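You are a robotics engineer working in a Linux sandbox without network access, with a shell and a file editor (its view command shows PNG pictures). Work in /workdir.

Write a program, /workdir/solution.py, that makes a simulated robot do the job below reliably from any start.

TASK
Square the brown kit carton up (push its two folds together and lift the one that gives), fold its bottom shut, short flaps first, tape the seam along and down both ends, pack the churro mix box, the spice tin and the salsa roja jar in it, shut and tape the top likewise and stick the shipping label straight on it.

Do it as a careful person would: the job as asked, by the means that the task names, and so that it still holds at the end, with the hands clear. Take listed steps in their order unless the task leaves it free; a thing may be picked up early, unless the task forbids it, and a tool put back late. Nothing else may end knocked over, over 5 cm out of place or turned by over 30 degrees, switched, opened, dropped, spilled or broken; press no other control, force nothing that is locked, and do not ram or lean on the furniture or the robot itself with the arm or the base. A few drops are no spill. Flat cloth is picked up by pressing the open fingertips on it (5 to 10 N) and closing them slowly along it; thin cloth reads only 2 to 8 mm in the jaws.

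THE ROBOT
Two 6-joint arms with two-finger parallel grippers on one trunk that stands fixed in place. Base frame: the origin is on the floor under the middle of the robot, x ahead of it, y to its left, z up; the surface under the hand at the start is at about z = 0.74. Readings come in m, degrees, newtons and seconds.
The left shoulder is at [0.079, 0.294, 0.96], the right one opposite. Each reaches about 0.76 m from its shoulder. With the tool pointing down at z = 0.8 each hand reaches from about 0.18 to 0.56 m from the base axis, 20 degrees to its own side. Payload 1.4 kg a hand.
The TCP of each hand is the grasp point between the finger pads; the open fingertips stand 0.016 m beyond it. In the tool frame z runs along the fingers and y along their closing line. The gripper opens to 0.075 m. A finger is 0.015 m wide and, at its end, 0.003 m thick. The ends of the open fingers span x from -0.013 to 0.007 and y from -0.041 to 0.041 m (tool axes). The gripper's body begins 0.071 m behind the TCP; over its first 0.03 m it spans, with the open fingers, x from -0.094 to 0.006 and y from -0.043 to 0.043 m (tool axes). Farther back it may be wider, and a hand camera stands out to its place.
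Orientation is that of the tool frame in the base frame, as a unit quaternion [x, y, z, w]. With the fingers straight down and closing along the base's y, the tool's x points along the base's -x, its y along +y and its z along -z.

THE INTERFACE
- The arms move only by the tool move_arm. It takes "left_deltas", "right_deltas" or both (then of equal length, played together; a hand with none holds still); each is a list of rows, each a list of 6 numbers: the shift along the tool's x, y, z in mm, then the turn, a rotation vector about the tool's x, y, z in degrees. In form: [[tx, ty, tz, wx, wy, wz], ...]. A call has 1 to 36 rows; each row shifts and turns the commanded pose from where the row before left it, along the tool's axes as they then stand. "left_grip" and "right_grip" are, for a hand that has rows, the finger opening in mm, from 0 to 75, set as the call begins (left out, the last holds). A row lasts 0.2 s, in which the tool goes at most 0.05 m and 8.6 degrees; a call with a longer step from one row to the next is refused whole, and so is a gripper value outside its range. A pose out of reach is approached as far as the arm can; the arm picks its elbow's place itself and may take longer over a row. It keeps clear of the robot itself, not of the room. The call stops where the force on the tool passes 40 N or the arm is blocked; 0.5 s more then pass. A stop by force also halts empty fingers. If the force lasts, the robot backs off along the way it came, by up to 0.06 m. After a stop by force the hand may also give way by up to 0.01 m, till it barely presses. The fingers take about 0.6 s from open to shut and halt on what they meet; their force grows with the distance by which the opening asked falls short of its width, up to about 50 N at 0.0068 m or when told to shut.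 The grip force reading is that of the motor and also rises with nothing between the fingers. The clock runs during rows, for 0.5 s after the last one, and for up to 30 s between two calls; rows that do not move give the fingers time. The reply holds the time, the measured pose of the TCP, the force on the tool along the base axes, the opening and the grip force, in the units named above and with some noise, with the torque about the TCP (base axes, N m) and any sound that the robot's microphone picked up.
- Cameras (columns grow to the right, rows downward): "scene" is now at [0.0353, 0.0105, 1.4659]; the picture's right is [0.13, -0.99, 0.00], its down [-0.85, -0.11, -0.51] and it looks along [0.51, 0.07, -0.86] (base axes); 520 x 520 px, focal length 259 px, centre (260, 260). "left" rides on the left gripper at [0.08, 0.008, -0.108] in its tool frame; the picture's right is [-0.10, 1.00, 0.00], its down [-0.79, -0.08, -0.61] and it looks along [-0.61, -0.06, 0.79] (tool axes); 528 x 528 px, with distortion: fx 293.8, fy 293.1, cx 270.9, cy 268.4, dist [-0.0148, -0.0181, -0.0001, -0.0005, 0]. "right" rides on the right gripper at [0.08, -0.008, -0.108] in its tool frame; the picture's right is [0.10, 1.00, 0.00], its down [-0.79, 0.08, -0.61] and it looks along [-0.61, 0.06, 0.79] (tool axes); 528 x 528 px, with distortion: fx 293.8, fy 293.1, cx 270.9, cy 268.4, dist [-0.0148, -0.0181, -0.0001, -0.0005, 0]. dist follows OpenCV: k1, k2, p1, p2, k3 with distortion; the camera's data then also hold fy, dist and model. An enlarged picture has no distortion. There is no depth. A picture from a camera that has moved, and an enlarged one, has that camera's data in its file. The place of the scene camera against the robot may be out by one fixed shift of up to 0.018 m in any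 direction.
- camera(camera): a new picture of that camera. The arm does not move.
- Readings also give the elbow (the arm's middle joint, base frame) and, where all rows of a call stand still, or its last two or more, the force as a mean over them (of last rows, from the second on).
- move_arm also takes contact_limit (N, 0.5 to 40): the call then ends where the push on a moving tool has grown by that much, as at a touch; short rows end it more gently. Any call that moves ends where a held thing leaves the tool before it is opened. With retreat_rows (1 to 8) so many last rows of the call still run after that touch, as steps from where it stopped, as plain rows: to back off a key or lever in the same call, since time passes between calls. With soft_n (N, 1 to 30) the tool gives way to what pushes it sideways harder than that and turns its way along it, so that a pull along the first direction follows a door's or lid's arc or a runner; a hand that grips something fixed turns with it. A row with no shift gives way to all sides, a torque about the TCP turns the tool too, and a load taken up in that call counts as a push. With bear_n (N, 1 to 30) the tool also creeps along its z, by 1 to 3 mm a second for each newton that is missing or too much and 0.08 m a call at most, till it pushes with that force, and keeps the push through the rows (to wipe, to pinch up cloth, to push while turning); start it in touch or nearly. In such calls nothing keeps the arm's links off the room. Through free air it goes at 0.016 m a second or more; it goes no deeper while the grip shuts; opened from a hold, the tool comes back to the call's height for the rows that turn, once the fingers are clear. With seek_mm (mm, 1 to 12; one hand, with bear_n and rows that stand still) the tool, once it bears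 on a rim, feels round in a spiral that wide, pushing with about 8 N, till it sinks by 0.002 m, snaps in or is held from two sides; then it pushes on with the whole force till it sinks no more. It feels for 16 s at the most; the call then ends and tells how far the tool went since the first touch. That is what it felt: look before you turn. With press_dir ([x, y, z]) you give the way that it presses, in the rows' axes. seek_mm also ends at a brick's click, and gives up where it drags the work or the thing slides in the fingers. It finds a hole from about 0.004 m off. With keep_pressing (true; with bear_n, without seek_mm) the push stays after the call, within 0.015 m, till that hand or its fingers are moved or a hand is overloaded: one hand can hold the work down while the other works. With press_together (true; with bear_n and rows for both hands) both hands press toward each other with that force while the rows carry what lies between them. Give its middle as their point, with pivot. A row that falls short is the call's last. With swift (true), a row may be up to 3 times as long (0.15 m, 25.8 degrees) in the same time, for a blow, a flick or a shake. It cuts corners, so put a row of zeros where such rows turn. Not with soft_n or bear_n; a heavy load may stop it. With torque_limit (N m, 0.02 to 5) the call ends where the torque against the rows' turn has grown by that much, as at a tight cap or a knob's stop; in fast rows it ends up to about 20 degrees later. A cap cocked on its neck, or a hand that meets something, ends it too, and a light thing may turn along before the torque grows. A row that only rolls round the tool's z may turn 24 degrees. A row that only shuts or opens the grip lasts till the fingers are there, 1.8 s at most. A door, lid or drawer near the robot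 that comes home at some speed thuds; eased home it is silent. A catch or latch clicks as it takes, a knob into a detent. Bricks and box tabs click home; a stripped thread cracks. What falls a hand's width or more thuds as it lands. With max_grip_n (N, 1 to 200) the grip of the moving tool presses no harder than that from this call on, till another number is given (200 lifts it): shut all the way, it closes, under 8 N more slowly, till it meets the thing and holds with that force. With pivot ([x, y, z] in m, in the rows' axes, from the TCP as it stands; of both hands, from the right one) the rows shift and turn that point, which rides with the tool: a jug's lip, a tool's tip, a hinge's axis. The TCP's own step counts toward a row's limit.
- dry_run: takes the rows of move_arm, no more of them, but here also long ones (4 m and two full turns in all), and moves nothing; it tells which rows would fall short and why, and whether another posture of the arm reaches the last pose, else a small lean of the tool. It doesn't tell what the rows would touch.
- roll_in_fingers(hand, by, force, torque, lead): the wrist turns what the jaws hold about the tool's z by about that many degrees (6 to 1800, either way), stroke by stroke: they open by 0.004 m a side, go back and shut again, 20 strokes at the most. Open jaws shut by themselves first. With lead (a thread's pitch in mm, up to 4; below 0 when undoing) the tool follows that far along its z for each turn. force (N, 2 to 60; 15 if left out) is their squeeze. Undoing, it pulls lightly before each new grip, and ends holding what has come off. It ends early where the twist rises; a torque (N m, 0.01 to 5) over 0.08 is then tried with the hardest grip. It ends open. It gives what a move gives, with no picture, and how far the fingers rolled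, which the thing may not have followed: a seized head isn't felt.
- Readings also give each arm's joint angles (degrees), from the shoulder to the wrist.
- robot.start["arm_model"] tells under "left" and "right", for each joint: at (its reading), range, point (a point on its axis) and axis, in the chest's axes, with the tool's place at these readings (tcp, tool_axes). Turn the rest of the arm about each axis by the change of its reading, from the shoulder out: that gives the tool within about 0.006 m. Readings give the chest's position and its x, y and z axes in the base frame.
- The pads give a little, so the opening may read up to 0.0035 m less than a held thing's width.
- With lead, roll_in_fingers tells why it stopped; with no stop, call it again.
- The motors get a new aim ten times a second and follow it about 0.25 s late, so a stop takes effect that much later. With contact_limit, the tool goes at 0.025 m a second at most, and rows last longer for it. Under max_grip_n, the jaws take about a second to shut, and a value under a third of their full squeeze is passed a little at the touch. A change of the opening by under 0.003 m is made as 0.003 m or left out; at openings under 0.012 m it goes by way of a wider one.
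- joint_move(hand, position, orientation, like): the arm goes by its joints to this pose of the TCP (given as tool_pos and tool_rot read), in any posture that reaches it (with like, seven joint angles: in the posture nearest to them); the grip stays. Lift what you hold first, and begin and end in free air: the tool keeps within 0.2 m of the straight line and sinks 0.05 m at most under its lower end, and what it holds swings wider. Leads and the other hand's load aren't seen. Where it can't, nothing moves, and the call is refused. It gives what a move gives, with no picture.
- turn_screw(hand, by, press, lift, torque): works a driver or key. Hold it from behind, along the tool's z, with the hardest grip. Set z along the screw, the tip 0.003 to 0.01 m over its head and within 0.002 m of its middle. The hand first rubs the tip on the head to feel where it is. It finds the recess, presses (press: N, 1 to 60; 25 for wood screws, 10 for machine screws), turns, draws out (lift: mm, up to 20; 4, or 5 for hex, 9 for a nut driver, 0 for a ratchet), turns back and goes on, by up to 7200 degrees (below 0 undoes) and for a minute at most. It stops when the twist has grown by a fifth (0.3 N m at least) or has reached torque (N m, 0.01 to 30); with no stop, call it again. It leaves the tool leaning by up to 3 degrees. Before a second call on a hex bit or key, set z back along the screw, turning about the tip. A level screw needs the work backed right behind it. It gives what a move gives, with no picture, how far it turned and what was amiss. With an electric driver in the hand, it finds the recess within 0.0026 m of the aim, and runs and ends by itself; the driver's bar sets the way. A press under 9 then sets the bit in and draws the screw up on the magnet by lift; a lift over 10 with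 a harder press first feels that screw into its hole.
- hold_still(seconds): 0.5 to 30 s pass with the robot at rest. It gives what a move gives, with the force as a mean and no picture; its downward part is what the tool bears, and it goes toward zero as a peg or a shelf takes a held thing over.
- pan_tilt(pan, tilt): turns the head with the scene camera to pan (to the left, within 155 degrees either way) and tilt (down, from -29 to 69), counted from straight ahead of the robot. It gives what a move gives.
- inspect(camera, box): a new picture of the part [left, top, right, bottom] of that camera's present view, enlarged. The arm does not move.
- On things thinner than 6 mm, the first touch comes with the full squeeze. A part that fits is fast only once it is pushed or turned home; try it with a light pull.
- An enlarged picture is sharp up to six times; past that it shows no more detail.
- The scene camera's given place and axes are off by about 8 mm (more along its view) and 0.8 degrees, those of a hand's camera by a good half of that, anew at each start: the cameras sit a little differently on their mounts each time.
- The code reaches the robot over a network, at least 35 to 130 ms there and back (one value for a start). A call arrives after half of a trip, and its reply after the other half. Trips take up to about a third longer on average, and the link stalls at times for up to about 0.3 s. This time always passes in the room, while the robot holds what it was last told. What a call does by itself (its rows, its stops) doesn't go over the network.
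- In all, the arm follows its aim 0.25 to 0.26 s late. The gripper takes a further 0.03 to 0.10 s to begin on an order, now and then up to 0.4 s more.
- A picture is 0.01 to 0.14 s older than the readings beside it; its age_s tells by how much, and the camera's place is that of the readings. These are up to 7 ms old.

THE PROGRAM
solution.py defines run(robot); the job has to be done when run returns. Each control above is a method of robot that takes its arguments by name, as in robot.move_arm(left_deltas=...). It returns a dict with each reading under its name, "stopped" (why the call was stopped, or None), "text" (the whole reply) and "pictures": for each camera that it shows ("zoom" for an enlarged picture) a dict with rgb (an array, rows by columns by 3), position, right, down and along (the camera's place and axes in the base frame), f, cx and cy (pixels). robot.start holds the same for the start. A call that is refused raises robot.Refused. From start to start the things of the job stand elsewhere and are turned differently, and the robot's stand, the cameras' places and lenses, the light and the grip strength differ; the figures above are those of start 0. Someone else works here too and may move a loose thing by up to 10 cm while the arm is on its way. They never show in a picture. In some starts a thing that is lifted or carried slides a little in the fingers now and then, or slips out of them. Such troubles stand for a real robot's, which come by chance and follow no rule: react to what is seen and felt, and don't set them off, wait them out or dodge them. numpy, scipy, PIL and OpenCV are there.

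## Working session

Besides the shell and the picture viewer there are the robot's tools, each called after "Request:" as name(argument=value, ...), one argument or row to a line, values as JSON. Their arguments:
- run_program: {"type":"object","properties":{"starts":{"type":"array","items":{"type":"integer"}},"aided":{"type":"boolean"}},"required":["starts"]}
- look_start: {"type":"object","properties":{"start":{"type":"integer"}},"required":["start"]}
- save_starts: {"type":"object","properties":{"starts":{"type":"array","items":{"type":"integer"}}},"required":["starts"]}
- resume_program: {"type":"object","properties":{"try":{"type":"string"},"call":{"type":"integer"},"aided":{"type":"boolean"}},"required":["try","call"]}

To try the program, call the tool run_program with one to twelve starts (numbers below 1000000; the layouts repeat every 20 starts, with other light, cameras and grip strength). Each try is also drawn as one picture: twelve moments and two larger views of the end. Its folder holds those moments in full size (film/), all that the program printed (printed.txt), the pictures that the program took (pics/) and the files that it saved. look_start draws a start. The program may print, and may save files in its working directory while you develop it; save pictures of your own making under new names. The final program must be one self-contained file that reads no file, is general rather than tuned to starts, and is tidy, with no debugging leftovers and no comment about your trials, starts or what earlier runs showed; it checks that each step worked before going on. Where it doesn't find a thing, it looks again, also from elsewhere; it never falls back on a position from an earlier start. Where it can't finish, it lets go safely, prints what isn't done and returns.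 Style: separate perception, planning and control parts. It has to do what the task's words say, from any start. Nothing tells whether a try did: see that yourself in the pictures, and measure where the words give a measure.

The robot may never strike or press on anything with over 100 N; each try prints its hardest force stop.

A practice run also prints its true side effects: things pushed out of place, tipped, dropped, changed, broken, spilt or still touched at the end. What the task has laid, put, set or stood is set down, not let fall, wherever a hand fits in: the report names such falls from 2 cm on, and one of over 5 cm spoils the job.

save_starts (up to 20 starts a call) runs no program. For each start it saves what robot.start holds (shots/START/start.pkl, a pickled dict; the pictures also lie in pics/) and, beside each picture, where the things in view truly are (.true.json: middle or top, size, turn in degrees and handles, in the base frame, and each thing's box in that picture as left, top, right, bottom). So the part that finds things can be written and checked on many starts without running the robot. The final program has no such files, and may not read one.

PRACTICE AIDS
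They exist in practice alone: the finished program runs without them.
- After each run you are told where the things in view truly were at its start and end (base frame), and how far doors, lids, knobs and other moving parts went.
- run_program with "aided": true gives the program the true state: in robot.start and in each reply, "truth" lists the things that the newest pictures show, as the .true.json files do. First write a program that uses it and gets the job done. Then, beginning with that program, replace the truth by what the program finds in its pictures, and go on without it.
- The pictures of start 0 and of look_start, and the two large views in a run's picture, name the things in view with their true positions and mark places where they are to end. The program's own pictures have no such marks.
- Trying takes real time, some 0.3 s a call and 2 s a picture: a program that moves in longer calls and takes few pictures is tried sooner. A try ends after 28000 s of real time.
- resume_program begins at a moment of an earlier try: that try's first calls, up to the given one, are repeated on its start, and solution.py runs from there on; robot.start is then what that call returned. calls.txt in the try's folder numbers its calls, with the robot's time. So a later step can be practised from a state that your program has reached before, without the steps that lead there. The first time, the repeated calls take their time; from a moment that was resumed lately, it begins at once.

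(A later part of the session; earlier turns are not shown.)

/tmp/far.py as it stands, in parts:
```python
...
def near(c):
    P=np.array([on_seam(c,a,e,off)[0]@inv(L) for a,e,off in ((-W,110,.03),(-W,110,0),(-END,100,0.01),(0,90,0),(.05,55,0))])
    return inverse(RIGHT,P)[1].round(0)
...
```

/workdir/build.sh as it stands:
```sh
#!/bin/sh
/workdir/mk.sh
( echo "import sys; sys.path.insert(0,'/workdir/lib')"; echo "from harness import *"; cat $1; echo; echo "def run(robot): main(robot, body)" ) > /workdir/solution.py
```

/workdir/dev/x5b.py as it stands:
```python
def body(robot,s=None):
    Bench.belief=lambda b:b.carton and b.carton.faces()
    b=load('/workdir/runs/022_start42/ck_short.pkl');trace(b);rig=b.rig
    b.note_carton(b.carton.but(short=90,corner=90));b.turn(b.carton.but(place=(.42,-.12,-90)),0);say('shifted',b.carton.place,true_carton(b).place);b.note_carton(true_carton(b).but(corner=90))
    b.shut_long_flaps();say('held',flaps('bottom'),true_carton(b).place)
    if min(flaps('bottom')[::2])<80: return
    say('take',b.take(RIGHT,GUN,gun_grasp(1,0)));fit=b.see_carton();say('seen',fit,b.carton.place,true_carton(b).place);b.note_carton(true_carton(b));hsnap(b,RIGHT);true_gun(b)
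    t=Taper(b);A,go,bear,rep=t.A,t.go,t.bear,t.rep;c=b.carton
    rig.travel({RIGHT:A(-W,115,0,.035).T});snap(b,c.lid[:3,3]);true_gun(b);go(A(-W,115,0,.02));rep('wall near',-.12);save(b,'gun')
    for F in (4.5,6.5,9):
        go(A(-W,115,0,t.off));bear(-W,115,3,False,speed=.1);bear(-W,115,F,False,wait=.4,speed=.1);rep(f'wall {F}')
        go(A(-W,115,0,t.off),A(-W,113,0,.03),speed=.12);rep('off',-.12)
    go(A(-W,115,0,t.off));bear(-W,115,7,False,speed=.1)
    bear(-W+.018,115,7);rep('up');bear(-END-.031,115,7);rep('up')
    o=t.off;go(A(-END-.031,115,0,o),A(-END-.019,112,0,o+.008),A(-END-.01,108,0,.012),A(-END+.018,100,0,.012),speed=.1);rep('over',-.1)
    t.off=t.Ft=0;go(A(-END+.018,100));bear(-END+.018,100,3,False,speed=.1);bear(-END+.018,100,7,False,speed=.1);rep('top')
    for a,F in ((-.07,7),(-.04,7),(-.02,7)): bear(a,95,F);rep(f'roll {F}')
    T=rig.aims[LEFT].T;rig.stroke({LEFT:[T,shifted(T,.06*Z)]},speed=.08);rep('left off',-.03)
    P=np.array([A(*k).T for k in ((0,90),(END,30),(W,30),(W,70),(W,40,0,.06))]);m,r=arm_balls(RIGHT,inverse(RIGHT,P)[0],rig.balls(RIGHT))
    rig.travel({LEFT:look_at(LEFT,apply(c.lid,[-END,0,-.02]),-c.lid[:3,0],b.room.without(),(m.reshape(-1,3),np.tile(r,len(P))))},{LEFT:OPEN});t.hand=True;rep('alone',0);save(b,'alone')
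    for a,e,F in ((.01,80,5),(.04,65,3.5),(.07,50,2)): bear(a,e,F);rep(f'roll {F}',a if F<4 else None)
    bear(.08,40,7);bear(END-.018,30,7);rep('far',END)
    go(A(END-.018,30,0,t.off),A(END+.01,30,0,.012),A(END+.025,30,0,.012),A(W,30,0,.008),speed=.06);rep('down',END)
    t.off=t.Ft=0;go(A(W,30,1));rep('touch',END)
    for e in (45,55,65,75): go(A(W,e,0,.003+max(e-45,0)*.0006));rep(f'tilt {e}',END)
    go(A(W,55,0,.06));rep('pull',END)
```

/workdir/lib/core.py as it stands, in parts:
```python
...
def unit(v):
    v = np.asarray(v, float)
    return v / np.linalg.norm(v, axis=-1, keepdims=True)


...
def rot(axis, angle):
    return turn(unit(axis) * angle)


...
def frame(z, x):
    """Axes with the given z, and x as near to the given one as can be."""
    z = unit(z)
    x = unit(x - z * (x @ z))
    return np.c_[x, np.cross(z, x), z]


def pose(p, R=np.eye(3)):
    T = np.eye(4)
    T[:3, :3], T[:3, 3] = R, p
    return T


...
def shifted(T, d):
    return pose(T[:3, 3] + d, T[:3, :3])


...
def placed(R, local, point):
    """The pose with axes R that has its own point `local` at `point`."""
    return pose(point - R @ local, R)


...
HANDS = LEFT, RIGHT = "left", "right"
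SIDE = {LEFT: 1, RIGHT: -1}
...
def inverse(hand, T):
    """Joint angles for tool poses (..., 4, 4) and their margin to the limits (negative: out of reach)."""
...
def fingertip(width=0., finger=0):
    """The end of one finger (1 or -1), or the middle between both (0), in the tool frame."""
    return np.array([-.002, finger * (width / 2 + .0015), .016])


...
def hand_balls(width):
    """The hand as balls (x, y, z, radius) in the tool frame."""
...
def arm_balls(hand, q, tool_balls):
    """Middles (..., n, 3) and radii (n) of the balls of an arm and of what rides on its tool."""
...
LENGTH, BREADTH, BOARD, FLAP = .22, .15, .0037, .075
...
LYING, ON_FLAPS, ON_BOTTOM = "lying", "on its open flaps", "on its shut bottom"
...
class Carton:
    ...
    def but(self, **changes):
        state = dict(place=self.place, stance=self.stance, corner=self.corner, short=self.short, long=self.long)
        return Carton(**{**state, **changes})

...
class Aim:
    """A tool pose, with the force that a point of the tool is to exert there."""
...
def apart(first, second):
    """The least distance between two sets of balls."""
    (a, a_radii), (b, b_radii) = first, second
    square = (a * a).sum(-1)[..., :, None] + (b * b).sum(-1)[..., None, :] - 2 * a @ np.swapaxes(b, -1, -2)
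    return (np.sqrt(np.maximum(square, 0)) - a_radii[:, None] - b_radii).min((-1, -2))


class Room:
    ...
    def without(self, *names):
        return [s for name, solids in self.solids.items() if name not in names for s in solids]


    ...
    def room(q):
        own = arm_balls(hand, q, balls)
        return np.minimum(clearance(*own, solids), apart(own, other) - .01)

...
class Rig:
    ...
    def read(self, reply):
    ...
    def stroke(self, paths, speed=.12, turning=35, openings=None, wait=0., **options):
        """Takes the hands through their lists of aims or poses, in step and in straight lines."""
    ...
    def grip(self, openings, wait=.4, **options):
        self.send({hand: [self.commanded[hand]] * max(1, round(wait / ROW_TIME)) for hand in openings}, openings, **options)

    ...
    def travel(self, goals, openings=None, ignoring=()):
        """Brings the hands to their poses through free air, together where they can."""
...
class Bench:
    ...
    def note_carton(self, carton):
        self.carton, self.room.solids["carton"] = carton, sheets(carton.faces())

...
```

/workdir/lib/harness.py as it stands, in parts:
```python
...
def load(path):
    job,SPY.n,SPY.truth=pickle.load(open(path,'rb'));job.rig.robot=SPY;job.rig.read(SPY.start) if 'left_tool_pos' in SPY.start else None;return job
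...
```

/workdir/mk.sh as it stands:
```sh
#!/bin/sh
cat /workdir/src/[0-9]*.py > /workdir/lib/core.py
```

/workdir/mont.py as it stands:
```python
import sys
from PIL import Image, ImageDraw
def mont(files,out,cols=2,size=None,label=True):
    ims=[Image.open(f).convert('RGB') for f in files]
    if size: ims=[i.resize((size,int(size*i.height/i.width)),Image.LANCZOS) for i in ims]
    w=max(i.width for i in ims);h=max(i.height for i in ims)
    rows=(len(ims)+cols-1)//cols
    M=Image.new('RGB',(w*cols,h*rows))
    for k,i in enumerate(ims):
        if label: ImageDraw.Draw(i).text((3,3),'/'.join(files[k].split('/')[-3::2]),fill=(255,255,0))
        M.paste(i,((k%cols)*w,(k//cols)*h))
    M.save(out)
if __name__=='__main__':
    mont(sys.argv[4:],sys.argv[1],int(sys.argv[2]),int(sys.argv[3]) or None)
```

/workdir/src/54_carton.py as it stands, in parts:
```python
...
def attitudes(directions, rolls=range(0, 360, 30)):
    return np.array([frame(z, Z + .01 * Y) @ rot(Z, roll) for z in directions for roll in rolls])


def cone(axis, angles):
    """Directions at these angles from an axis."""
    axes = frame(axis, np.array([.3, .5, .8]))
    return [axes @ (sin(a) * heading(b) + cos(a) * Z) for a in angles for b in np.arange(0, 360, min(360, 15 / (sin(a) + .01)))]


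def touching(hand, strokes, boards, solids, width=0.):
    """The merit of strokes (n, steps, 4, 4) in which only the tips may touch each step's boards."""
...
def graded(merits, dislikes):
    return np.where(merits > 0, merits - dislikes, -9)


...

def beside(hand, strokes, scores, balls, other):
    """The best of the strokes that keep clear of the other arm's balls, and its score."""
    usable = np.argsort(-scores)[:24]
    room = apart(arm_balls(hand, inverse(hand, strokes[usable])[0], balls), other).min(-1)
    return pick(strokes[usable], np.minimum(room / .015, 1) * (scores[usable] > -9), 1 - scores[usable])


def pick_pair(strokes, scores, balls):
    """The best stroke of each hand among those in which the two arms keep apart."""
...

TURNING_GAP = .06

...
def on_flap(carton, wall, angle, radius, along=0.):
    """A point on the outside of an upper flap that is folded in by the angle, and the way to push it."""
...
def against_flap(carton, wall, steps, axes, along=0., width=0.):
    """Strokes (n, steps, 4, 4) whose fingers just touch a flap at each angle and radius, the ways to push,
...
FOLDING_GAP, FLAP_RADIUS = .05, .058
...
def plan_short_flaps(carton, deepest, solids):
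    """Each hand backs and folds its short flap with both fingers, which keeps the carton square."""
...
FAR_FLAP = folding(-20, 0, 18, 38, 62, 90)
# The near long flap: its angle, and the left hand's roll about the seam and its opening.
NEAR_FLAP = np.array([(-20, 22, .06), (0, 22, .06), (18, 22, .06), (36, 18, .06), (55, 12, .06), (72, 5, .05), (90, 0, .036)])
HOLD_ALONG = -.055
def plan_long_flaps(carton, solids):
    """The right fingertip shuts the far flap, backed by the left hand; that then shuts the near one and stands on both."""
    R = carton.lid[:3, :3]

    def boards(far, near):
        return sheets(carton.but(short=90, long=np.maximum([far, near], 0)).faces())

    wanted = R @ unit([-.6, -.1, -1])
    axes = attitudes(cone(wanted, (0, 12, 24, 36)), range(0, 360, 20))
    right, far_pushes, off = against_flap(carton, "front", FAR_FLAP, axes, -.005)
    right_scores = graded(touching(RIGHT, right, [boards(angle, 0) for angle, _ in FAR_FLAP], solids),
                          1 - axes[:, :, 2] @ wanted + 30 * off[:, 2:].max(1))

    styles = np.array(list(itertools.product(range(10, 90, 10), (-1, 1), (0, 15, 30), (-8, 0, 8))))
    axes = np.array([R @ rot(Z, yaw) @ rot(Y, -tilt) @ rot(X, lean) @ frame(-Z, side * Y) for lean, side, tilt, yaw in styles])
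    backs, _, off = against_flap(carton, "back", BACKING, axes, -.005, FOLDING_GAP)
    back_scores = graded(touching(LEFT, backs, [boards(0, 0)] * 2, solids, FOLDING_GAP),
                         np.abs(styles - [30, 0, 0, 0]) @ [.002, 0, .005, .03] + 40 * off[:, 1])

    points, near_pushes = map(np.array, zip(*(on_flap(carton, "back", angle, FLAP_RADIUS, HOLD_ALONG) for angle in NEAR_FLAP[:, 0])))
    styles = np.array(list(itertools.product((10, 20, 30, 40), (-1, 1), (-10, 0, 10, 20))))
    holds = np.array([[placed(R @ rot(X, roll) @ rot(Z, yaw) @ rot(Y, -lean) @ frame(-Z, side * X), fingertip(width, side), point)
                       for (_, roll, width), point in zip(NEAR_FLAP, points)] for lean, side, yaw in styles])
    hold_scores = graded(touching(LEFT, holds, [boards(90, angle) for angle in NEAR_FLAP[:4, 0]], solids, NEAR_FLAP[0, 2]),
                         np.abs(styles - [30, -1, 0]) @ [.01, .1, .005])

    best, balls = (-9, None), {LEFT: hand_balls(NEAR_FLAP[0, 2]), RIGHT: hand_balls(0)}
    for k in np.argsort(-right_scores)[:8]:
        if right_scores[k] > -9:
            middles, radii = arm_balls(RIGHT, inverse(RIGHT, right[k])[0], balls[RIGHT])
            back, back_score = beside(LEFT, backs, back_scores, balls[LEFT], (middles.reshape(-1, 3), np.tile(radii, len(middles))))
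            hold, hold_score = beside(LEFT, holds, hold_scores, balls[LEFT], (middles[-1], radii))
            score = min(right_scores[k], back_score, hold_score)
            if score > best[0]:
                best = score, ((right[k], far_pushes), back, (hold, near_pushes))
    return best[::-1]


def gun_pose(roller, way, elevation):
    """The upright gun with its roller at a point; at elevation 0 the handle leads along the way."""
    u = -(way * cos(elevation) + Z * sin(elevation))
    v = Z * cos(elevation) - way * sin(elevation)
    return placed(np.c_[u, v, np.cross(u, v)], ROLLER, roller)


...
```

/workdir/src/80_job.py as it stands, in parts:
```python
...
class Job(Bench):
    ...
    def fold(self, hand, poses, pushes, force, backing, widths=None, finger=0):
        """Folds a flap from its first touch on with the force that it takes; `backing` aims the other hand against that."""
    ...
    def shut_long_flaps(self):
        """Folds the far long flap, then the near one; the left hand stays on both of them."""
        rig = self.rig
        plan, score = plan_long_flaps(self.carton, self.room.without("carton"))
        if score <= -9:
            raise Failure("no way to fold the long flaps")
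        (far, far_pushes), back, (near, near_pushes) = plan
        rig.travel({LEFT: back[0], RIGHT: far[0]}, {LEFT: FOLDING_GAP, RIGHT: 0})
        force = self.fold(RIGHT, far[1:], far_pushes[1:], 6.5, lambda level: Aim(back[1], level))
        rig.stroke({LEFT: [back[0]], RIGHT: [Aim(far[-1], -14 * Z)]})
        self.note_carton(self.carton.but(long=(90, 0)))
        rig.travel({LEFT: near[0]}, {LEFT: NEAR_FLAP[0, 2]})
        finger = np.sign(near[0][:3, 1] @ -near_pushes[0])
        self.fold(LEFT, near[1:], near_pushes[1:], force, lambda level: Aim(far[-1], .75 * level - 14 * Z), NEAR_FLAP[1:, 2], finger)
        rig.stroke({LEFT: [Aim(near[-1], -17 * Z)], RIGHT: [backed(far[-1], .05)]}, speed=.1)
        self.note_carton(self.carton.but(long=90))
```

```bash
cd /workdir && python - <<'E'
import re
s=open('src/54_carton.py').read()
a=s.index("    styles = np.array(list(itertools.product(range(10, 90, 10)");b=s.index("def gun_pose")
s=s[:a]+'''    points, near_pushes = map(np.array, zip(*(on_flap(carton, "back", angle, FLAP_RADIUS, HOLD_ALONG) for angle in NEAR_FLAP[:, 0])))
    middle = on_flap(carton, "back", 0, .046, -.012)[0] + BOARD / 2 * near_pushes[0]
    styles = np.array(list(itertools.product((10, 20, 30, 40), (-1, 1), (-10, 0, 10, 20))))
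    left = np.array([[pose(middle + up * Z, R @ rot(Y, -lean) @ frame(-Z, side * X)) for up in (.065, 0)]
                     + [placed(R @ rot(X, roll) @ rot(Z, yaw) @ rot(Y, -lean) @ frame(-Z, side * X), fingertip(width, side), point)
                        for (_, roll, width), point in zip(NEAR_FLAP, points)] for lean, side, yaw in styles])
    left_boards = [boards(0, 0)] * 2 + [boards(90, angle) for angle in NEAR_FLAP[:3, 0]]
    left_scores = graded(touching(LEFT, left, left_boards, solids, NEAR_FLAP[0, 2]), np.abs(styles - [30, -1, 0]) @ [.01, .1, .005])

    best, balls = (-9, None), {LEFT: hand_balls(NEAR_FLAP[0, 2]), RIGHT: hand_balls(0)}
    for k in np.argsort(-right_scores)[:8]:
        if right_scores[k] > -9:
            steps = np.r_[0, len(FAR_FLAP) // 2, [-1] * len(NEAR_FLAP)]
            chosen, score = beside(LEFT, left, left_scores, balls[LEFT], arm_balls(RIGHT, inverse(RIGHT, right[k, steps])[0], balls[RIGHT]))
            if min(score, right_scores[k]) > best[0]:
                best = min(score, right_scores[k]), ((right[k], far_pushes), chosen[:2], (chosen[2:], near_pushes))
    return best[::-1]


'''+s[b:]
s=s.replace("NEAR_FLAP = np.array([(-20, 22, .06), (0, 22, .06),","NEAR_FLAP = np.array([(0, 22, .06),")
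s=s.replace("The right fingertip shuts the far flap, backed by the left hand; that then shuts the near one and stands on both.","The right fingertip shuts the far flap while the left hand grips the near one; that hand then shuts it and stands on both.")
open('src/54_carton.py','w').write(s)
s=open('src/80_job.py').read()
a=s.index("        rig.travel({LEFT: back[0], RIGHT: far[0]}");b=s.index("        rig.stroke({LEFT: [Aim(near[-1], -17")
s=s[:a]+'''        rig.travel({LEFT: grip[0], RIGHT: far[0]}, {LEFT: NEAR_FLAP[0, 2], RIGHT: 0})
        rig.stroke({LEFT: [grip[1]]})
        rig.grip({LEFT: .001}, max_grip_n=200)
        force = self.fold(RIGHT, far[1:], far_pushes[1:], 6.5, lambda level: Aim(grip[1], level))
        rig.stroke({LEFT: [grip[1]], RIGHT: [Aim(far[-1], -14 * Z)]})
        rig.grip({LEFT: NEAR_FLAP[0, 2]})
        finger = np.sign(near[0][:3, 1] @ -near_pushes[0])
        self.fold(LEFT, near, near_pushes, force, lambda level: Aim(far[-1], .75 * level - 14 * Z), NEAR_FLAP[:, 2], finger)
'''+s[b:]
s=s.replace("(far, far_pushes), back, (near","(far, far_pushes), grip, (near")
open('src/80_job.py','w').write(s)
E
./mk.sh; cat > /tmp/t1.py <<'E'
import sys; sys.path.insert(0,'/workdir/lib')
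from harness import *
b,_,_=pickle.load(open('/workdir/runs/022_start42/ck_short.pkl','rb'))
for st in (ON_FLAPS,ON_BOTTOM):
  for pl in [(.427,-.115,-88),(.40,-.1,-90),(.45,-.14,-80),(.44,-.1,-75),(.46,-.12,-90),(.42,-.08,-95),(.42,-.16,-70)]:
    b.note_carton(b.carton.but(place=pl,short=90,corner=90,stance=st));t=time.time()
    plan,score=plan_long_flaps(b.carton,b.room.without('carton'));print(pl,round(score,2),round(time.time()-t,2),end=' ')
    if plan is None: print();continue
    (far,fp),back,(near,npush)=plan
    print([inverse(h,T)[0].round().astype(int).tolist() for h,T in ((LEFT,back[1]),(RIGHT,far[0]),(LEFT,near[-1]))],back[1][:3,0].round(1))
E
python /tmp/t1.py
```

```text
(0.427, -0.115, -88) 0.11 0.25 [[49, 29, 78, 40, 66, -32], [8, 54, 37, 77, 60, 72], [39, 27, 87, 29, 72, -23]] [-0.   0.8 -0.6]
(0.4, -0.1, -90) 0.23 0.28 [[50, 22, 87, 38, 66, -33], [13, 50, 39, 75, 61, 20], [40, 21, 96, 27, 71, -24]] [-0.   0.8 -0.6]
(0.45, -0.14, -80) -0.18 0.2 [[51, 37, 65, 42, 72, -23], [13, 42, 56, 48, 70, 12], [42, 32, 81, 29, 79, -14]] [-0.1  0.8 -0.6]
(0.44, -0.1, -75) -9 0.22 
(0.46, -0.12, -90) 0.07 0.22 [[46, 36, 66, 47, 63, -36], [10, 51, 42, 60, 50, -51], [37, 35, 75, 35, 69, -27]] [-0.   0.8 -0.6]
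(0.42, -0.08, -95) 0.24 0.26 [[48, 29, 73, 56, 68, -43], [9, 52, 45, 64, 38, -5], [36, 35, 70, 54, 68, -44]] [ 0.1  0.9 -0.5]
(0.42, -0.16, -70) -9 0.2 
(0.427, -0.115, -88) 0.22 0.27 [[49, 32, 90, 26, 66, -32], [7, 60, 44, 65, 37, -35], [39, 32, 97, 14, 72, -23]] [-0.   0.8 -0.6]
(0.4, -0.1, -90) 0.45 0.32 [[50, 26, 99, 23, 66, -33], [12, 54, 48, 68, 48, -36], [40, 27, 105, 12, 71, -24]] [-0.   0.8 -0.6]
(0.45, -0.14, -80) 0.04 0.23 [[51, 39, 78, 27, 72, -23], [11, 55, 46, 57, 63, 11], [42, 37, 90, 15, 79, -14]] [-0.1  0.8 -0.6]
(0.44, -0.1, -75) 0.09 0.21 [[50, 31, 91, 21, 74, -20], [16, 59, 39, 60, 65, 13], [41, 29, 103, 9, 81, -11]] [-0.2  0.7 -0.6]
(0.46, -0.12, -90) 0.08 0.22 [[46, 38, 79, 32, 63, -36], [6, 63, 36, 69, 60, 73], [37, 39, 85, 21, 69, -27]] [-0.   0.8 -0.6]
(0.42, -0.08, -95) 0.46 0.32 [[45, 26, 97, 28, 60, -43], [13, 58, 42, 67, 49, -30], [34, 30, 100, 18, 65, -33]] [ 0.1  0.8 -0.6]
(0.42, -0.16, -70) -9 0.28 
```

```bash
cd /workdir && ./build.sh dev/x5.py
```

```text
(no output)
```

Request:
resume_program(
  try="022_start42",
  call=82,
  aided=true,
)

```text
start 42: the program ran to its end; ended at 170 s after 19 calls; force stops 0; side effects: tk carton back bottom is still touched; tk carton front bottom is still touched; picture: runs/030_start42/film.png
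truly, at the start (base frame, m): brown kit carton middle [0.5, -0.18, 0.742], turned -90.0 degrees; churro mix box middle [0.492, 0.045, 0.759], turned -94.0 degrees; brown kit carton inside top [0.455, -0.18, 0.818], turned -90.0 degrees; spice tin middle [0.384, 0.017, 0.756], turned -20.0 degrees; salsa roja jar middle [0.474, 0.177, 0.76], turned 121.0 degrees; shipping label middle [0.615, 0.075, 0.815], turned -90.0 degrees; brown kit carton front bottom flap middle [0.411, -0.18, 0.742], turned to 0.0 degrees (shut 90.0, open 0.0); brown kit carton left bottom flap middle [0.415, -0.145, 0.748], turned to 0.0 degrees (shut 90.0, open 0.0); brown kit carton back bottom flap middle [0.411, -0.33, 0.751], turned to 0.0 degrees (shut 90.0, open 0.0); brown kit carton left wall middle [0.5, -0.145, 0.748], turned to 2.0 degrees (shut 90.0, open 0.0); brown kit carton back wall middle [0.5, -0.33, 0.751], turned to 178.0 degrees (shut 90.0, open 0.0); brown kit carton front top flap middle [0.589, -0.18, 0.742], turned to 0.0 degrees (shut 90.0, open 0.0); brown kit carton left top flap middle [0.585, -0.145, 0.748], turned to 0.0 degrees (shut 90.0, open 0.0); brown kit carton back top flap middle [0.589, -0.33, 0.751], turned to 0.0 degrees (shut 90.0, open 0.0); label feeder middle [0.641, 0.075, 0.777], turned -90.0 degrees; red tape gun middle [0.529, -0.591, 0.769], turned 10.0 degrees
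truly, at the end (base frame, m): brown kit carton middle [0.379, -0.092, 0.866], turned -101.0 degrees; churro mix box middle [0.588, 0.275, 0.759], turned -89.0 degrees; brown kit carton inside top [0.454, -0.107, 0.911], turned -101.0 degrees; spice tin middle [0.382, 0.293, 0.756], turned 0.0 degrees; salsa roja jar middle [0.474, 0.177, 0.76], turned 121.0 degrees; shipping label middle [0.615, 0.075, 0.815], turned -90.0 degrees; brown kit carton back bottom flap middle [0.492, -0.118, 0.921], turned to 83.4 degrees (shut 90.0, open 0.0); brown kit carton front bottom flap middle [0.382, -0.093, 0.955], turned to 5.6 degrees (shut 90.0, open 0.0); brown kit carton left bottom flap middle [0.467, -0.036, 0.91], turned to 94.2 degrees (shut 90.0, open 0.0); brown kit carton right bottom flap middle [0.44, -0.181, 0.912], turned to 92.3 degrees (shut 90.0, open 0.0); brown kit carton back wall middle [0.529, -0.125, 0.866], turned to 91.3 degrees (shut 90.0, open 0.0); brown kit carton left wall middle [0.475, 0.001, 0.866], turned to 88.7 degrees (shut 90.0, open 0.0); brown kit carton right wall middle [0.432, -0.218, 0.866], turned to 88.7 degrees (shut 90.0, open 0.0); brown kit carton front top flap middle [0.378, -0.092, 0.778], turned to -0.9 degrees (shut 90.0, open 0.0); brown kit carton left top flap middle [0.475, 0.001, 0.781], turned to 0.6 degrees (shut 90.0, open 0.0); brown kit carton back top flap middle [0.525, -0.124, 0.778], turned to 6.1 degrees (shut 90.0, open 0.0)
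truly, parts that move: brown kit carton front bottom flap turns from 90 (shut) to 0 (open) degrees: 0 at the start, -1.4 to 17.3 on the way, 5.6 at the end; brown kit carton left bottom flap turns from 90 (shut) to 0 (open) degrees: 0 at the start, 0 to 94.4 on the way, 94.2 at the end; brown kit carton back bottom flap turns from 90 (shut) to 0 (open) degrees: 0 at the start, -1.4 to 90.4 on the way, 83.4 at the end; brown kit carton left wall turns from 90 (shut) to 0 (open) degrees: 2 at the start, 2 to 91.6 on the way, 88.7 at the end; brown kit carton back wall turns from 90 (shut) to 0 (open) degrees: 178 at the start, 88.4 to 178 on the way, 91.3 at the end; brown kit carton front top flap turns from 90 (shut) to 0 (open) degrees: 0 at the start, -4.7 to 8.6 on the way, -0.9 at the end; brown kit carton left top flap turns from 90 (shut) to 0 (open) degrees: 0 at the start, 0 to 1.2 on the way, 0.6 at the end; brown kit carton back top flap turns from 90 (shut) to 0 (open) degrees: 0 at the start, -0.7 to 18.7 on the way, 6.1 at the end
```

```bash
cd /workdir && ./lg 030 42; ./tr 030 start42 'shut_long|fold'
```

```text
[87 150s] shifted [0.422 -0.126 -83.993] [0.428 -0.115 -88]
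 !stopped move_arm stopped in row 1 left hand: the held thing left the tool; the commanded pose is now the measured one
Traceback most recent call last:
 File "/workdir/lib/core.py" line 1814 in fold
 rig.stroke{hand: [AimT f * push - .15 * Z fingertipwidths[n] finger if finger else fingertip for T f push n in steps]
 OTHER[hand]: [backing-f * push * [1 1 0] for _ f push _ in steps]}
 speed=.1 openings={hand: widths[k]} if finger else None
 File "/workdir/lib/core.py" line 1472 in stroke
 self.sendself.paced{hand: poses + poses[-1:] * rest for hand poses in commands.items} openings **options
 File "/workdir/lib/harness.py" line 57 in logged
 try: sendrigcommands*a**k
 File "/workdir/lib/core.py" line 1445 in send
 raise Stoppedself.reply["stopped"]
core.Stopped: stopped in row 1 left hand: the held thing left the tool; the commanded pose is now the measured one
[101 170s] end
88 153s body/shut_long_flaps/travel L lag[-0 -4 1] F[-4 -4 -2] w60 R lag[0 -0 6] F[0 8 2] w0 | [351 -118 866] -88 90 c87 [-1 92 -1 94]  
89 155s body/shut_long_flaps/stroke L lag[1 -3 -4] F[1 -0 1] w60 | [351 -118 866] -88 90 c87 [-1 92 -1 94]  
90 156s body/shut_long_flaps/grip L lag[1 -3 -4] F[1 -0 1] w3 | [353 -118 867] -88 90 c87 [0 92 -1 94]  
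91 158s shut_long_flaps/fold/stroke R lag[3 -2 -7] F[-2 12 3] w0 L lag[-0 0 -5] F[-3 -10 -4] w3 | [354 -119 867] -88 88 c87 [2 92 19 94]  
92 159s shut_long_flaps/fold/stroke R lag[4 10 -5] F[-1 12 4] w0 L lag[0 -5 -5] F[-5 -10 -2] w3 | [348 -119 866] -89 89 c87 [3 92 27 94]  
93 160s shut_long_flaps/fold/stroke R lag[4 9 -5] F[0 7 5] w0 L lag[1 -7 -4] F[-0 -3 1] w3 | [346 -119 866] -89 90 c87 [2 92 52 94]  
94 161s shut_long_flaps/fold/stroke R lag[-0 20 18] F[0 4 13] w0 L lag[2 -12 -4] F[4 1 4] w3 | [342 -119 866] -89 90 c89 [2 92 51 94]  
95 162s body/shut_long_flaps/stroke L lag[1 -13 -5] F[4 0 0] w3 R lag[1 17 14] F[-1 2 18] w0 | [341 -119 866] -89 90 c88 [3 92 55 94]  
96 163s body/shut_long_flaps/grip L lag[-6 -15 -17] F[-0 -3 -4] w60 | [341 -119 866] -89 90 c88 [1 92 77 94]  
97 165s shut_long_flaps/fold/stroke L lag[-13 1 -16] F[2 -7 4] w61 R lag[-1 -3 -9] F[-3 9 11] w0 | [352 -84 866] -103 90 c87 [15 92 90 94]  
98 166s shut_long_flaps/fold/stroke L lag[-10 -9 -11] F[-3 -10 5] w61 R lag[1 0 -10] F[-2 9 10] w0 | [357 -85 866] -103 91 c87 [17 92 90 94]  
99 167s shut_long_flaps/fold/stroke L lag[-19 -24 -30] F[-4 -10 4] w61 R lag[4 7 -11] F[-2 8 10] w0 | [366 -87 866] -103 91 c87 [11 92 90 94]  
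100 168s shut_long_flaps/fold/stroke L lag[-19 -28 -20] F[-4 -8 8] w50 R lag[5 12 -12] F[-3 3 10] w0 | [371 -86 866] -105 91 c87 [11 92 90 94]  
101 170s shut_long_flaps/fold/stroke L lag[0 0 0] F[2 1 1] w34 R lag[0 0 0] F[-1 -0 1] w0 | [379 -92 866] -101 90 c89 [6 92 83 94]  stopped in row 1 (left hand): the held thing left the tool
```

```bash
cd /workdir && ls runs/030_start42/film | head -20; python mont.py /tmp/m.png 3 420 $(ls runs/030_start42/film/* | tail -6)
```

```text
00_142s.png
01_142s.png
02_150s.png
03_150s.png
04_150s.png
05_159s.png
06_159s.png
07_167s.png
08_167s.png
09_167s.png
10_170s.png
11_170s.png
```

View /tmp/m.png

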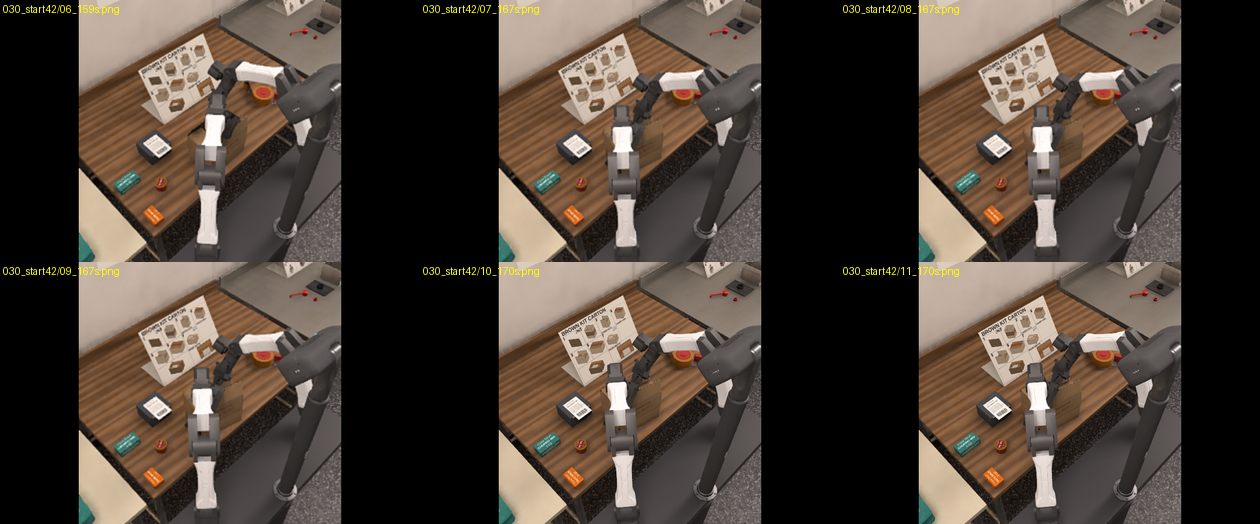

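```bash
cd /workdir && cat > /tmp/t1.py <<'E'
import sys; sys.path.insert(0,'/workdir/lib')
from harness import *
b,_,_=pickle.load(open('/workdir/runs/022_start42/ck_short.pkl','rb'))
b.note_carton(b.carton.but(place=(.428,-.115,-88),short=90,corner=90))
plan,score=plan_long_flaps(b.carton,b.room.without('carton'))
(far,fp),back,(near,npush)=plan
L=lambda T,w:arm_balls(LEFT,inverse(LEFT,T)[0],hand_balls(w));R=lambda T:arm_balls(RIGHT,inverse(RIGHT,T)[0],hand_balls(0))
for k in range(len(far)):
    a,c=L(back[1],0),R(far[k]);d=np.linalg.norm(a[0][:,None]-c[0],axis=-1)-a[1][:,None]-c[1];i,j=np.unravel_index(d.argmin(),d.shape);print(k,d.min().round(3),i,j,a[0][i],c[0][j])
print(far[0][:3,:3],back[1][:3,:3],len(hand_balls(0)))
print([apart(L(T,.06),R(far[-1])).round(3) for T in near])
E
python /tmp/t1.py
```

```text
0 0.063 57 43 [ 0.388 -0.078  1.157] [ 0.494 -0.112  1.105]
1 0.033 57 43 [ 0.388 -0.078  1.157] [ 0.465 -0.113  1.119]
2 0.014 57 43 [ 0.388 -0.078  1.157] [ 0.44  -0.114  1.119]
3 0.006 57 43 [ 0.388 -0.078  1.157] [ 0.418 -0.115  1.111]
4 -0.012 35 43 [ 0.375 -0.108  1.076] [ 0.399 -0.115  1.094]
5 -0.025 35 43 [ 0.375 -0.108  1.076] [ 0.39  -0.115  1.068]
[[-0.505  0.856  0.105]
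 [ 0.761  0.385  0.523]
 [ 0.407  0.344 -0.846]] [[-0.027  0.999  0.022]
 [ 0.766  0.035 -0.642]
 [-0.643  0.    -0.766]] 45
[np.float64(0.032), np.float64(0.032), np.float64(0.017), np.float64(0.005), np.float64(0.008), np.float64(0.02)]
```

```bash
cd /workdir && python - <<'E'
s=open('src/54_carton.py').read()
a=s.index("def beside(");b=s.index("TURNING_GAP =")
s=s[:a]+'''def pick_pair(strokes, scores, balls, enough=.03):
    """The best stroke of each hand among those in which the two arms keep apart, step by step."""
    best, bodies = {}, {}
    for hand in HANDS:
        usable = np.flatnonzero(scores[hand] > -9)
        if not len(usable):
            return None, -9
        middles, radii = arm_balls(hand, inverse(hand, strokes[hand][usable])[0], balls[hand])
        intrusion = (radii - SIDE[hand] * middles[..., 1]).max(-1).mean(-1)
        chosen = np.union1d(*(np.argsort(weight * intrusion - scores[hand][usable])[:12] for weight in (0, 25)))
        best[hand], bodies[hand] = usable[chosen], (middles[chosen], radii)
    room = np.array([apart((middles, bodies[LEFT][1]), bodies[RIGHT]).min(-1) for middles in bodies[LEFT][0]])
    joint = graded(np.minimum(1.5 * room / enough - .5, 1), 1 - (scores[LEFT][best[LEFT], None] + scores[RIGHT][best[RIGHT]]) / 2)
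    chosen = np.unravel_index(joint.argmax(), joint.shape)
    return {hand: strokes[hand][best[hand][k]] for hand, k in zip(HANDS, chosen)}, joint.max()


'''+s[b:]
a=s.index("    wanted = R @ unit([-.6, -.1, -1])");b=s.index("def gun_pose")
s=s[:a]+'''    wanted = R @ unit([-.6, -.1, -1])
    axes = attitudes(cone(wanted, (0, 12, 24, 36)), range(0, 360, 20))
    right, far_pushes, off = against_flap(carton, "front", FAR_FLAP, axes, HOLD_ALONG + .065)
    right_scores = graded(touching(RIGHT, right, [boards(angle, 0) for angle, _ in FAR_FLAP], solids),
                          1 - axes[:, :, 2] @ wanted + 30 * off[:, 2:].max(1))

    points, near_pushes = map(np.array, zip(*(on_flap(carton, "back", angle, FLAP_RADIUS, HOLD_ALONG) for angle in NEAR_FLAP[:, 0])))
    middle = on_flap(carton, "back", 0, .048, HOLD_ALONG)[0] + BOARD / 2 * near_pushes[0]
    styles = np.array(list(itertools.product((10, 20, 30, 40), (-1, 1), (-10, 0, 10, 20))))
    left = np.array([[pose(middle, R @ rot(Y, -lean) @ frame(-Z, side * X))]
                     + [placed(R @ rot(X, roll) @ rot(Z, yaw) @ rot(Y, -lean) @ frame(-Z, side * X), fingertip(width, side), point)
                        for (_, roll, width), point in zip(NEAR_FLAP, points)] for lean, side, yaw in styles])
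    left_boards = [boards(0, 0)] + [boards(90, angle) for angle in NEAR_FLAP[:3, 0]]
    left_scores = graded(touching(LEFT, left, left_boards, solids, NEAR_FLAP[0, 2]), np.abs(styles - [30, -1, 0]) @ [.01, .1, .005])

    count = len(FAR_FLAP)
    steps = np.arange(count + len(NEAR_FLAP))
    poses, score = pick_pair({LEFT: left[:, np.maximum(steps - count + 1, 0)], RIGHT: right[:, np.minimum(steps, count - 1)]},
                             {LEFT: left_scores, RIGHT: right_scores}, {LEFT: hand_balls(NEAR_FLAP[0, 2]), RIGHT: hand_balls(0)})
    return poses and ((poses[RIGHT][:count], far_pushes), poses[LEFT][0], (poses[LEFT][count:], near_pushes)), score


'''+s[b:]
open('src/54_carton.py','w').write(s)
s=open('src/80_job.py').read()
s=s.replace("rig.travel({LEFT: grip[0], RIGHT: far[0]}","rig.travel({LEFT: shifted(grip, .065 * Z), RIGHT: far[0]}").replace("grip[1]","grip")
s=s.replace("Aim(grip, level))","Aim(grip, level - 5 * Z))")
open('src/80_job.py','w').write(s)
E
./mk.sh; cat > /tmp/t1.py <<'E'
import sys; sys.path.insert(0,'/workdir/lib')
from harness import *
b,_,_=pickle.load(open('/workdir/runs/022_start42/ck_short.pkl','rb'))
L=lambda T,w:arm_balls(LEFT,inverse(LEFT,T)[0],hand_balls(w));R=lambda T:arm_balls(RIGHT,inverse(RIGHT,T)[0],hand_balls(0))
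for st in (ON_FLAPS,ON_BOTTOM):
  for pl in [(.427,-.115,-88),(.40,-.1,-90),(.45,-.14,-80),(.44,-.1,-75),(.46,-.12,-90),(.42,-.08,-95),(.42,-.16,-85)]:
    b.note_carton(b.carton.but(place=pl,short=90,corner=90,stance=st));t=time.time()
    plan,score=plan_long_flaps(b.carton,b.room.without('carton'));print(pl,round(score,2),round(plan_short_flaps(b.carton,140,b.room.without('carton'))[2],2),round(time.time()-t,2),end=' ')
    if plan is None: print();continue
    (far,fp),back,(near,npush)=plan
    print([inverse(h,T)[0].round().astype(int).tolist() for h,T in ((LEFT,back),(RIGHT,far[0]))],back[:3,0].round(1),far[0][:3,2].round(1),min(apart(L(T,.06),R(far[-1])).round(3) for T in [back,*near]))
E
python /tmp/t1.py
```

```text
(0.427, -0.115, -88) 0.46 0.02 0.44 [[45, 21, 87, 39, 64, -35], [9, 44, 54, 57, 64, 36]] [-0.   0.8 -0.6] [ 0.3  0.5 -0.8] 0.037
(0.4, -0.1, -90) 0.55 0.1 0.5 [[49, 22, 84, 51, 71, -37], [9, 49, 44, 74, 60, 36]] [-0.   0.9 -0.5] [ 0.1  0.5 -0.8] 0.031
(0.45, -0.14, -80) 0.28 -0.23 0.32 [[50, 37, 61, 55, 76, -26], [5, 52, 47, 52, 37, -35]] [-0.2  0.9 -0.5] [ 0.2  0.8 -0.5] 0.035
(0.44, -0.1, -75) 0.22 -0.23 0.35 [[49, 27, 76, 49, 77, -23], [11, 53, 45, 50, 39, -32]] [-0.2  0.8 -0.5] [ 0.2  0.8 -0.5] 0.032
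(0.46, -0.12, -90) 0.37 0.02 0.35 [[42, 29, 77, 45, 62, -40], [7, 55, 34, 65, 49, -33]] [-0.   0.8 -0.6] [ 0.2  0.7 -0.7] 0.036
(0.42, -0.08, -95) 0.54 -0.11 0.51 [[43, 23, 81, 56, 67, -48], [10, 51, 40, 72, 61, 42]] [ 0.1  0.9 -0.5] [ 0.2  0.5 -0.8] 0.033
(0.42, -0.16, -85) 0.42 -0.01 0.39 [[51, 27, 80, 38, 69, -27], [6, 42, 54, 62, 62, 10]] [-0.1  0.8 -0.6] [ 0.3  0.5 -0.8] 0.038
(0.427, -0.115, -88) 0.55 0.1 0.52 [[48, 30, 87, 38, 71, -36], [8, 59, 41, 68, 60, 32]] [-0.   0.9 -0.5] [ 0.1  0.5 -0.8] 0.031
(0.4, -0.1, -90) 0.6 0.1 0.53 [[46, 19, 107, 23, 63, -37], [11, 54, 49, 69, 48, -38]] [-0.   0.8 -0.6] [-0.   0.7 -0.7] 0.032
(0.45, -0.14, -80) 0.42 0.02 0.38 [[48, 31, 91, 23, 70, -25], [8, 57, 46, 59, 48, -43]] [-0.1  0.8 -0.6] [ 0.2  0.7 -0.7] 0.034
(0.44, -0.1, -75) 0.43 0.02 0.45 [[47, 23, 102, 18, 73, -22], [14, 59, 42, 59, 49, -40]] [-0.2  0.7 -0.6] [ 0.1  0.7 -0.7] 0.033
(0.46, -0.12, -90) 0.45 0.1 0.47 [[42, 31, 89, 30, 62, -40], [7, 52, 55, 47, 63, 36]] [-0.   0.8 -0.6] [ 0.3  0.5 -0.8] 0.039
(0.42, -0.08, -95) 0.61 -0.11 0.63 [[40, 21, 103, 30, 58, -48], [11, 57, 44, 67, 49, -32]] [ 0.1  0.8 -0.6] [ 0.   0.7 -0.7] 0.032
(0.42, -0.16, -85) 0.52 0.1 0.58 [[51, 30, 92, 23, 69, -27], [4, 59, 41, 73, 59, 24]] [-0.1  0.8 -0.6] [ 0.1  0.5 -0.8] 0.045
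```

```bash
cd /workdir && sed -i "s/^    b.shut_long_flaps();say('held'/    save(b,'shifted');b.shut_long_flaps();save(b,'held');say('held'/" dev/x5b.py && (echo "import harness as H"; cat dev/tape.py dev/x5b.py) > dev/x5.py && ./build.sh dev/x5.py
```

```text
(no output)
```

Request:
resume_program(
  try="022_start42",
  call=82,
  aided=true,
)

```text
start 42: the program ran to its end; ended at 239 s after 96 calls; force stops 0; side effects: tk gun is still touched; picture: runs/031_start42/film.png
truly, at the start (base frame, m): brown kit carton middle [0.5, -0.18, 0.742], turned -90.0 degrees; churro mix box middle [0.492, 0.045, 0.759], turned -94.0 degrees; brown kit carton inside top [0.455, -0.18, 0.818], turned -90.0 degrees; spice tin middle [0.384, 0.017, 0.756], turned -20.0 degrees; salsa roja jar middle [0.474, 0.177, 0.76], turned 121.0 degrees; shipping label middle [0.615, 0.075, 0.815], turned -90.0 degrees; brown kit carton front bottom flap middle [0.411, -0.18, 0.742], turned to 0.0 degrees (shut 90.0, open 0.0); brown kit carton left bottom flap middle [0.415, -0.145, 0.748], turned to 0.0 degrees (shut 90.0, open 0.0); brown kit carton back bottom flap middle [0.411, -0.33, 0.751], turned to 0.0 degrees (shut 90.0, open 0.0); brown kit carton left wall middle [0.5, -0.145, 0.748], turned to 2.0 degrees (shut 90.0, open 0.0); brown kit carton back wall middle [0.5, -0.33, 0.751], turned to 178.0 degrees (shut 90.0, open 0.0); brown kit carton front top flap middle [0.589, -0.18, 0.742], turned to 0.0 degrees (shut 90.0, open 0.0); brown kit carton left top flap middle [0.585, -0.145, 0.748], turned to 0.0 degrees (shut 90.0, open 0.0); brown kit carton back top flap middle [0.589, -0.33, 0.751], turned to 0.0 degrees (shut 90.0,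 open 0.0); label feeder middle [0.641, 0.075, 0.777], turned -90.0 degrees; red tape gun middle [0.529, -0.591, 0.769], turned 10.0 degrees
truly, at the end (base frame, m): brown kit carton middle [0.35, -0.121, 0.866], turned -95.0 degrees; churro mix box middle [0.588, 0.275, 0.759], turned -89.0 degrees; brown kit carton inside top [0.427, -0.128, 0.911], turned -95.0 degrees; spice tin middle [0.382, 0.293, 0.756], turned 0.0 degrees; salsa roja jar middle [0.474, 0.177, 0.76], turned 121.0 degrees; shipping label middle [0.615, 0.075, 0.815], turned -90.0 degrees; red tape gun middle [0.447, 0.1, 1.023], turned -98.0 degrees; brown kit carton left bottom flap middle [0.432, -0.057, 0.91], turned to 94.3 degrees (shut 90.0, open 0.0); brown kit carton left wall middle [0.437, -0.019, 0.866], turned to 88.0 degrees (shut 90.0, open 0.0); brown kit carton front bottom flap middle [0.388, -0.125, 0.917], turned to 90.5 degrees (shut 90.0, open 0.0); brown kit carton back bottom flap middle [0.465, -0.137, 0.917], turned to 90.4 degrees (shut 90.0, open 0.0); brown kit carton left top flap middle [0.437, -0.02, 0.782], turned to 1.2 degrees (shut 90.0, open 0.0); brown kit carton back wall middle [0.503, -0.14, 0.866], turned to 92.0 degrees (shut 90.0, open 0.0); label feeder middle [0.641, 0.075, 0.777], turned -90.0 degrees; brown kit carton right bottom flap middle [0.421, -0.204, 0.911], turned to 93.5 degrees (shut 90.0, open 0.0); brown kit carton front top flap middle [0.351, -0.121, 0.778], turned to 0.2 degrees (shut 90.0, open 0.0)
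truly, parts that move: brown kit carton front bottom flap turns from 90 (shut) to 0 (open) degrees: 0 at the start, -1.4 to 90.5 on the way, 90.5 at the end; brown kit carton left bottom flap turns from 90 (shut) to 0 (open) degrees: 0 at the start, 0 to 94.4 on the way, 94.3 at the end; brown kit carton back bottom flap turns from 90 (shut) to 0 (open) degrees: 0 at the start, -1.4 to 90.5 on the way, 90.4 at the end; brown kit carton left wall turns from 90 (shut) to 0 (open) degrees: 2 at the start, 2 to 91.6 on the way, 88 at the end; brown kit carton back wall turns from 90 (shut) to 0 (open) degrees: 178 at the start, 88.4 to 178 on the way, 92 at the end; brown kit carton front top flap turns from 90 (shut) to 0 (open) degrees: 0 at the start, -2.3 to 8.7 on the way, 0.2 at the end; brown kit carton left top flap turns from 90 (shut) to 0 (open) degrees: 0 at the start, 0 to 1.2 on the way, 1.2 at the end; brown kit carton back top flap turns from 90 (shut) to 0 (open) degrees: 0 at the start, 0 to 4.6 on the way, 1.4 at the end
```

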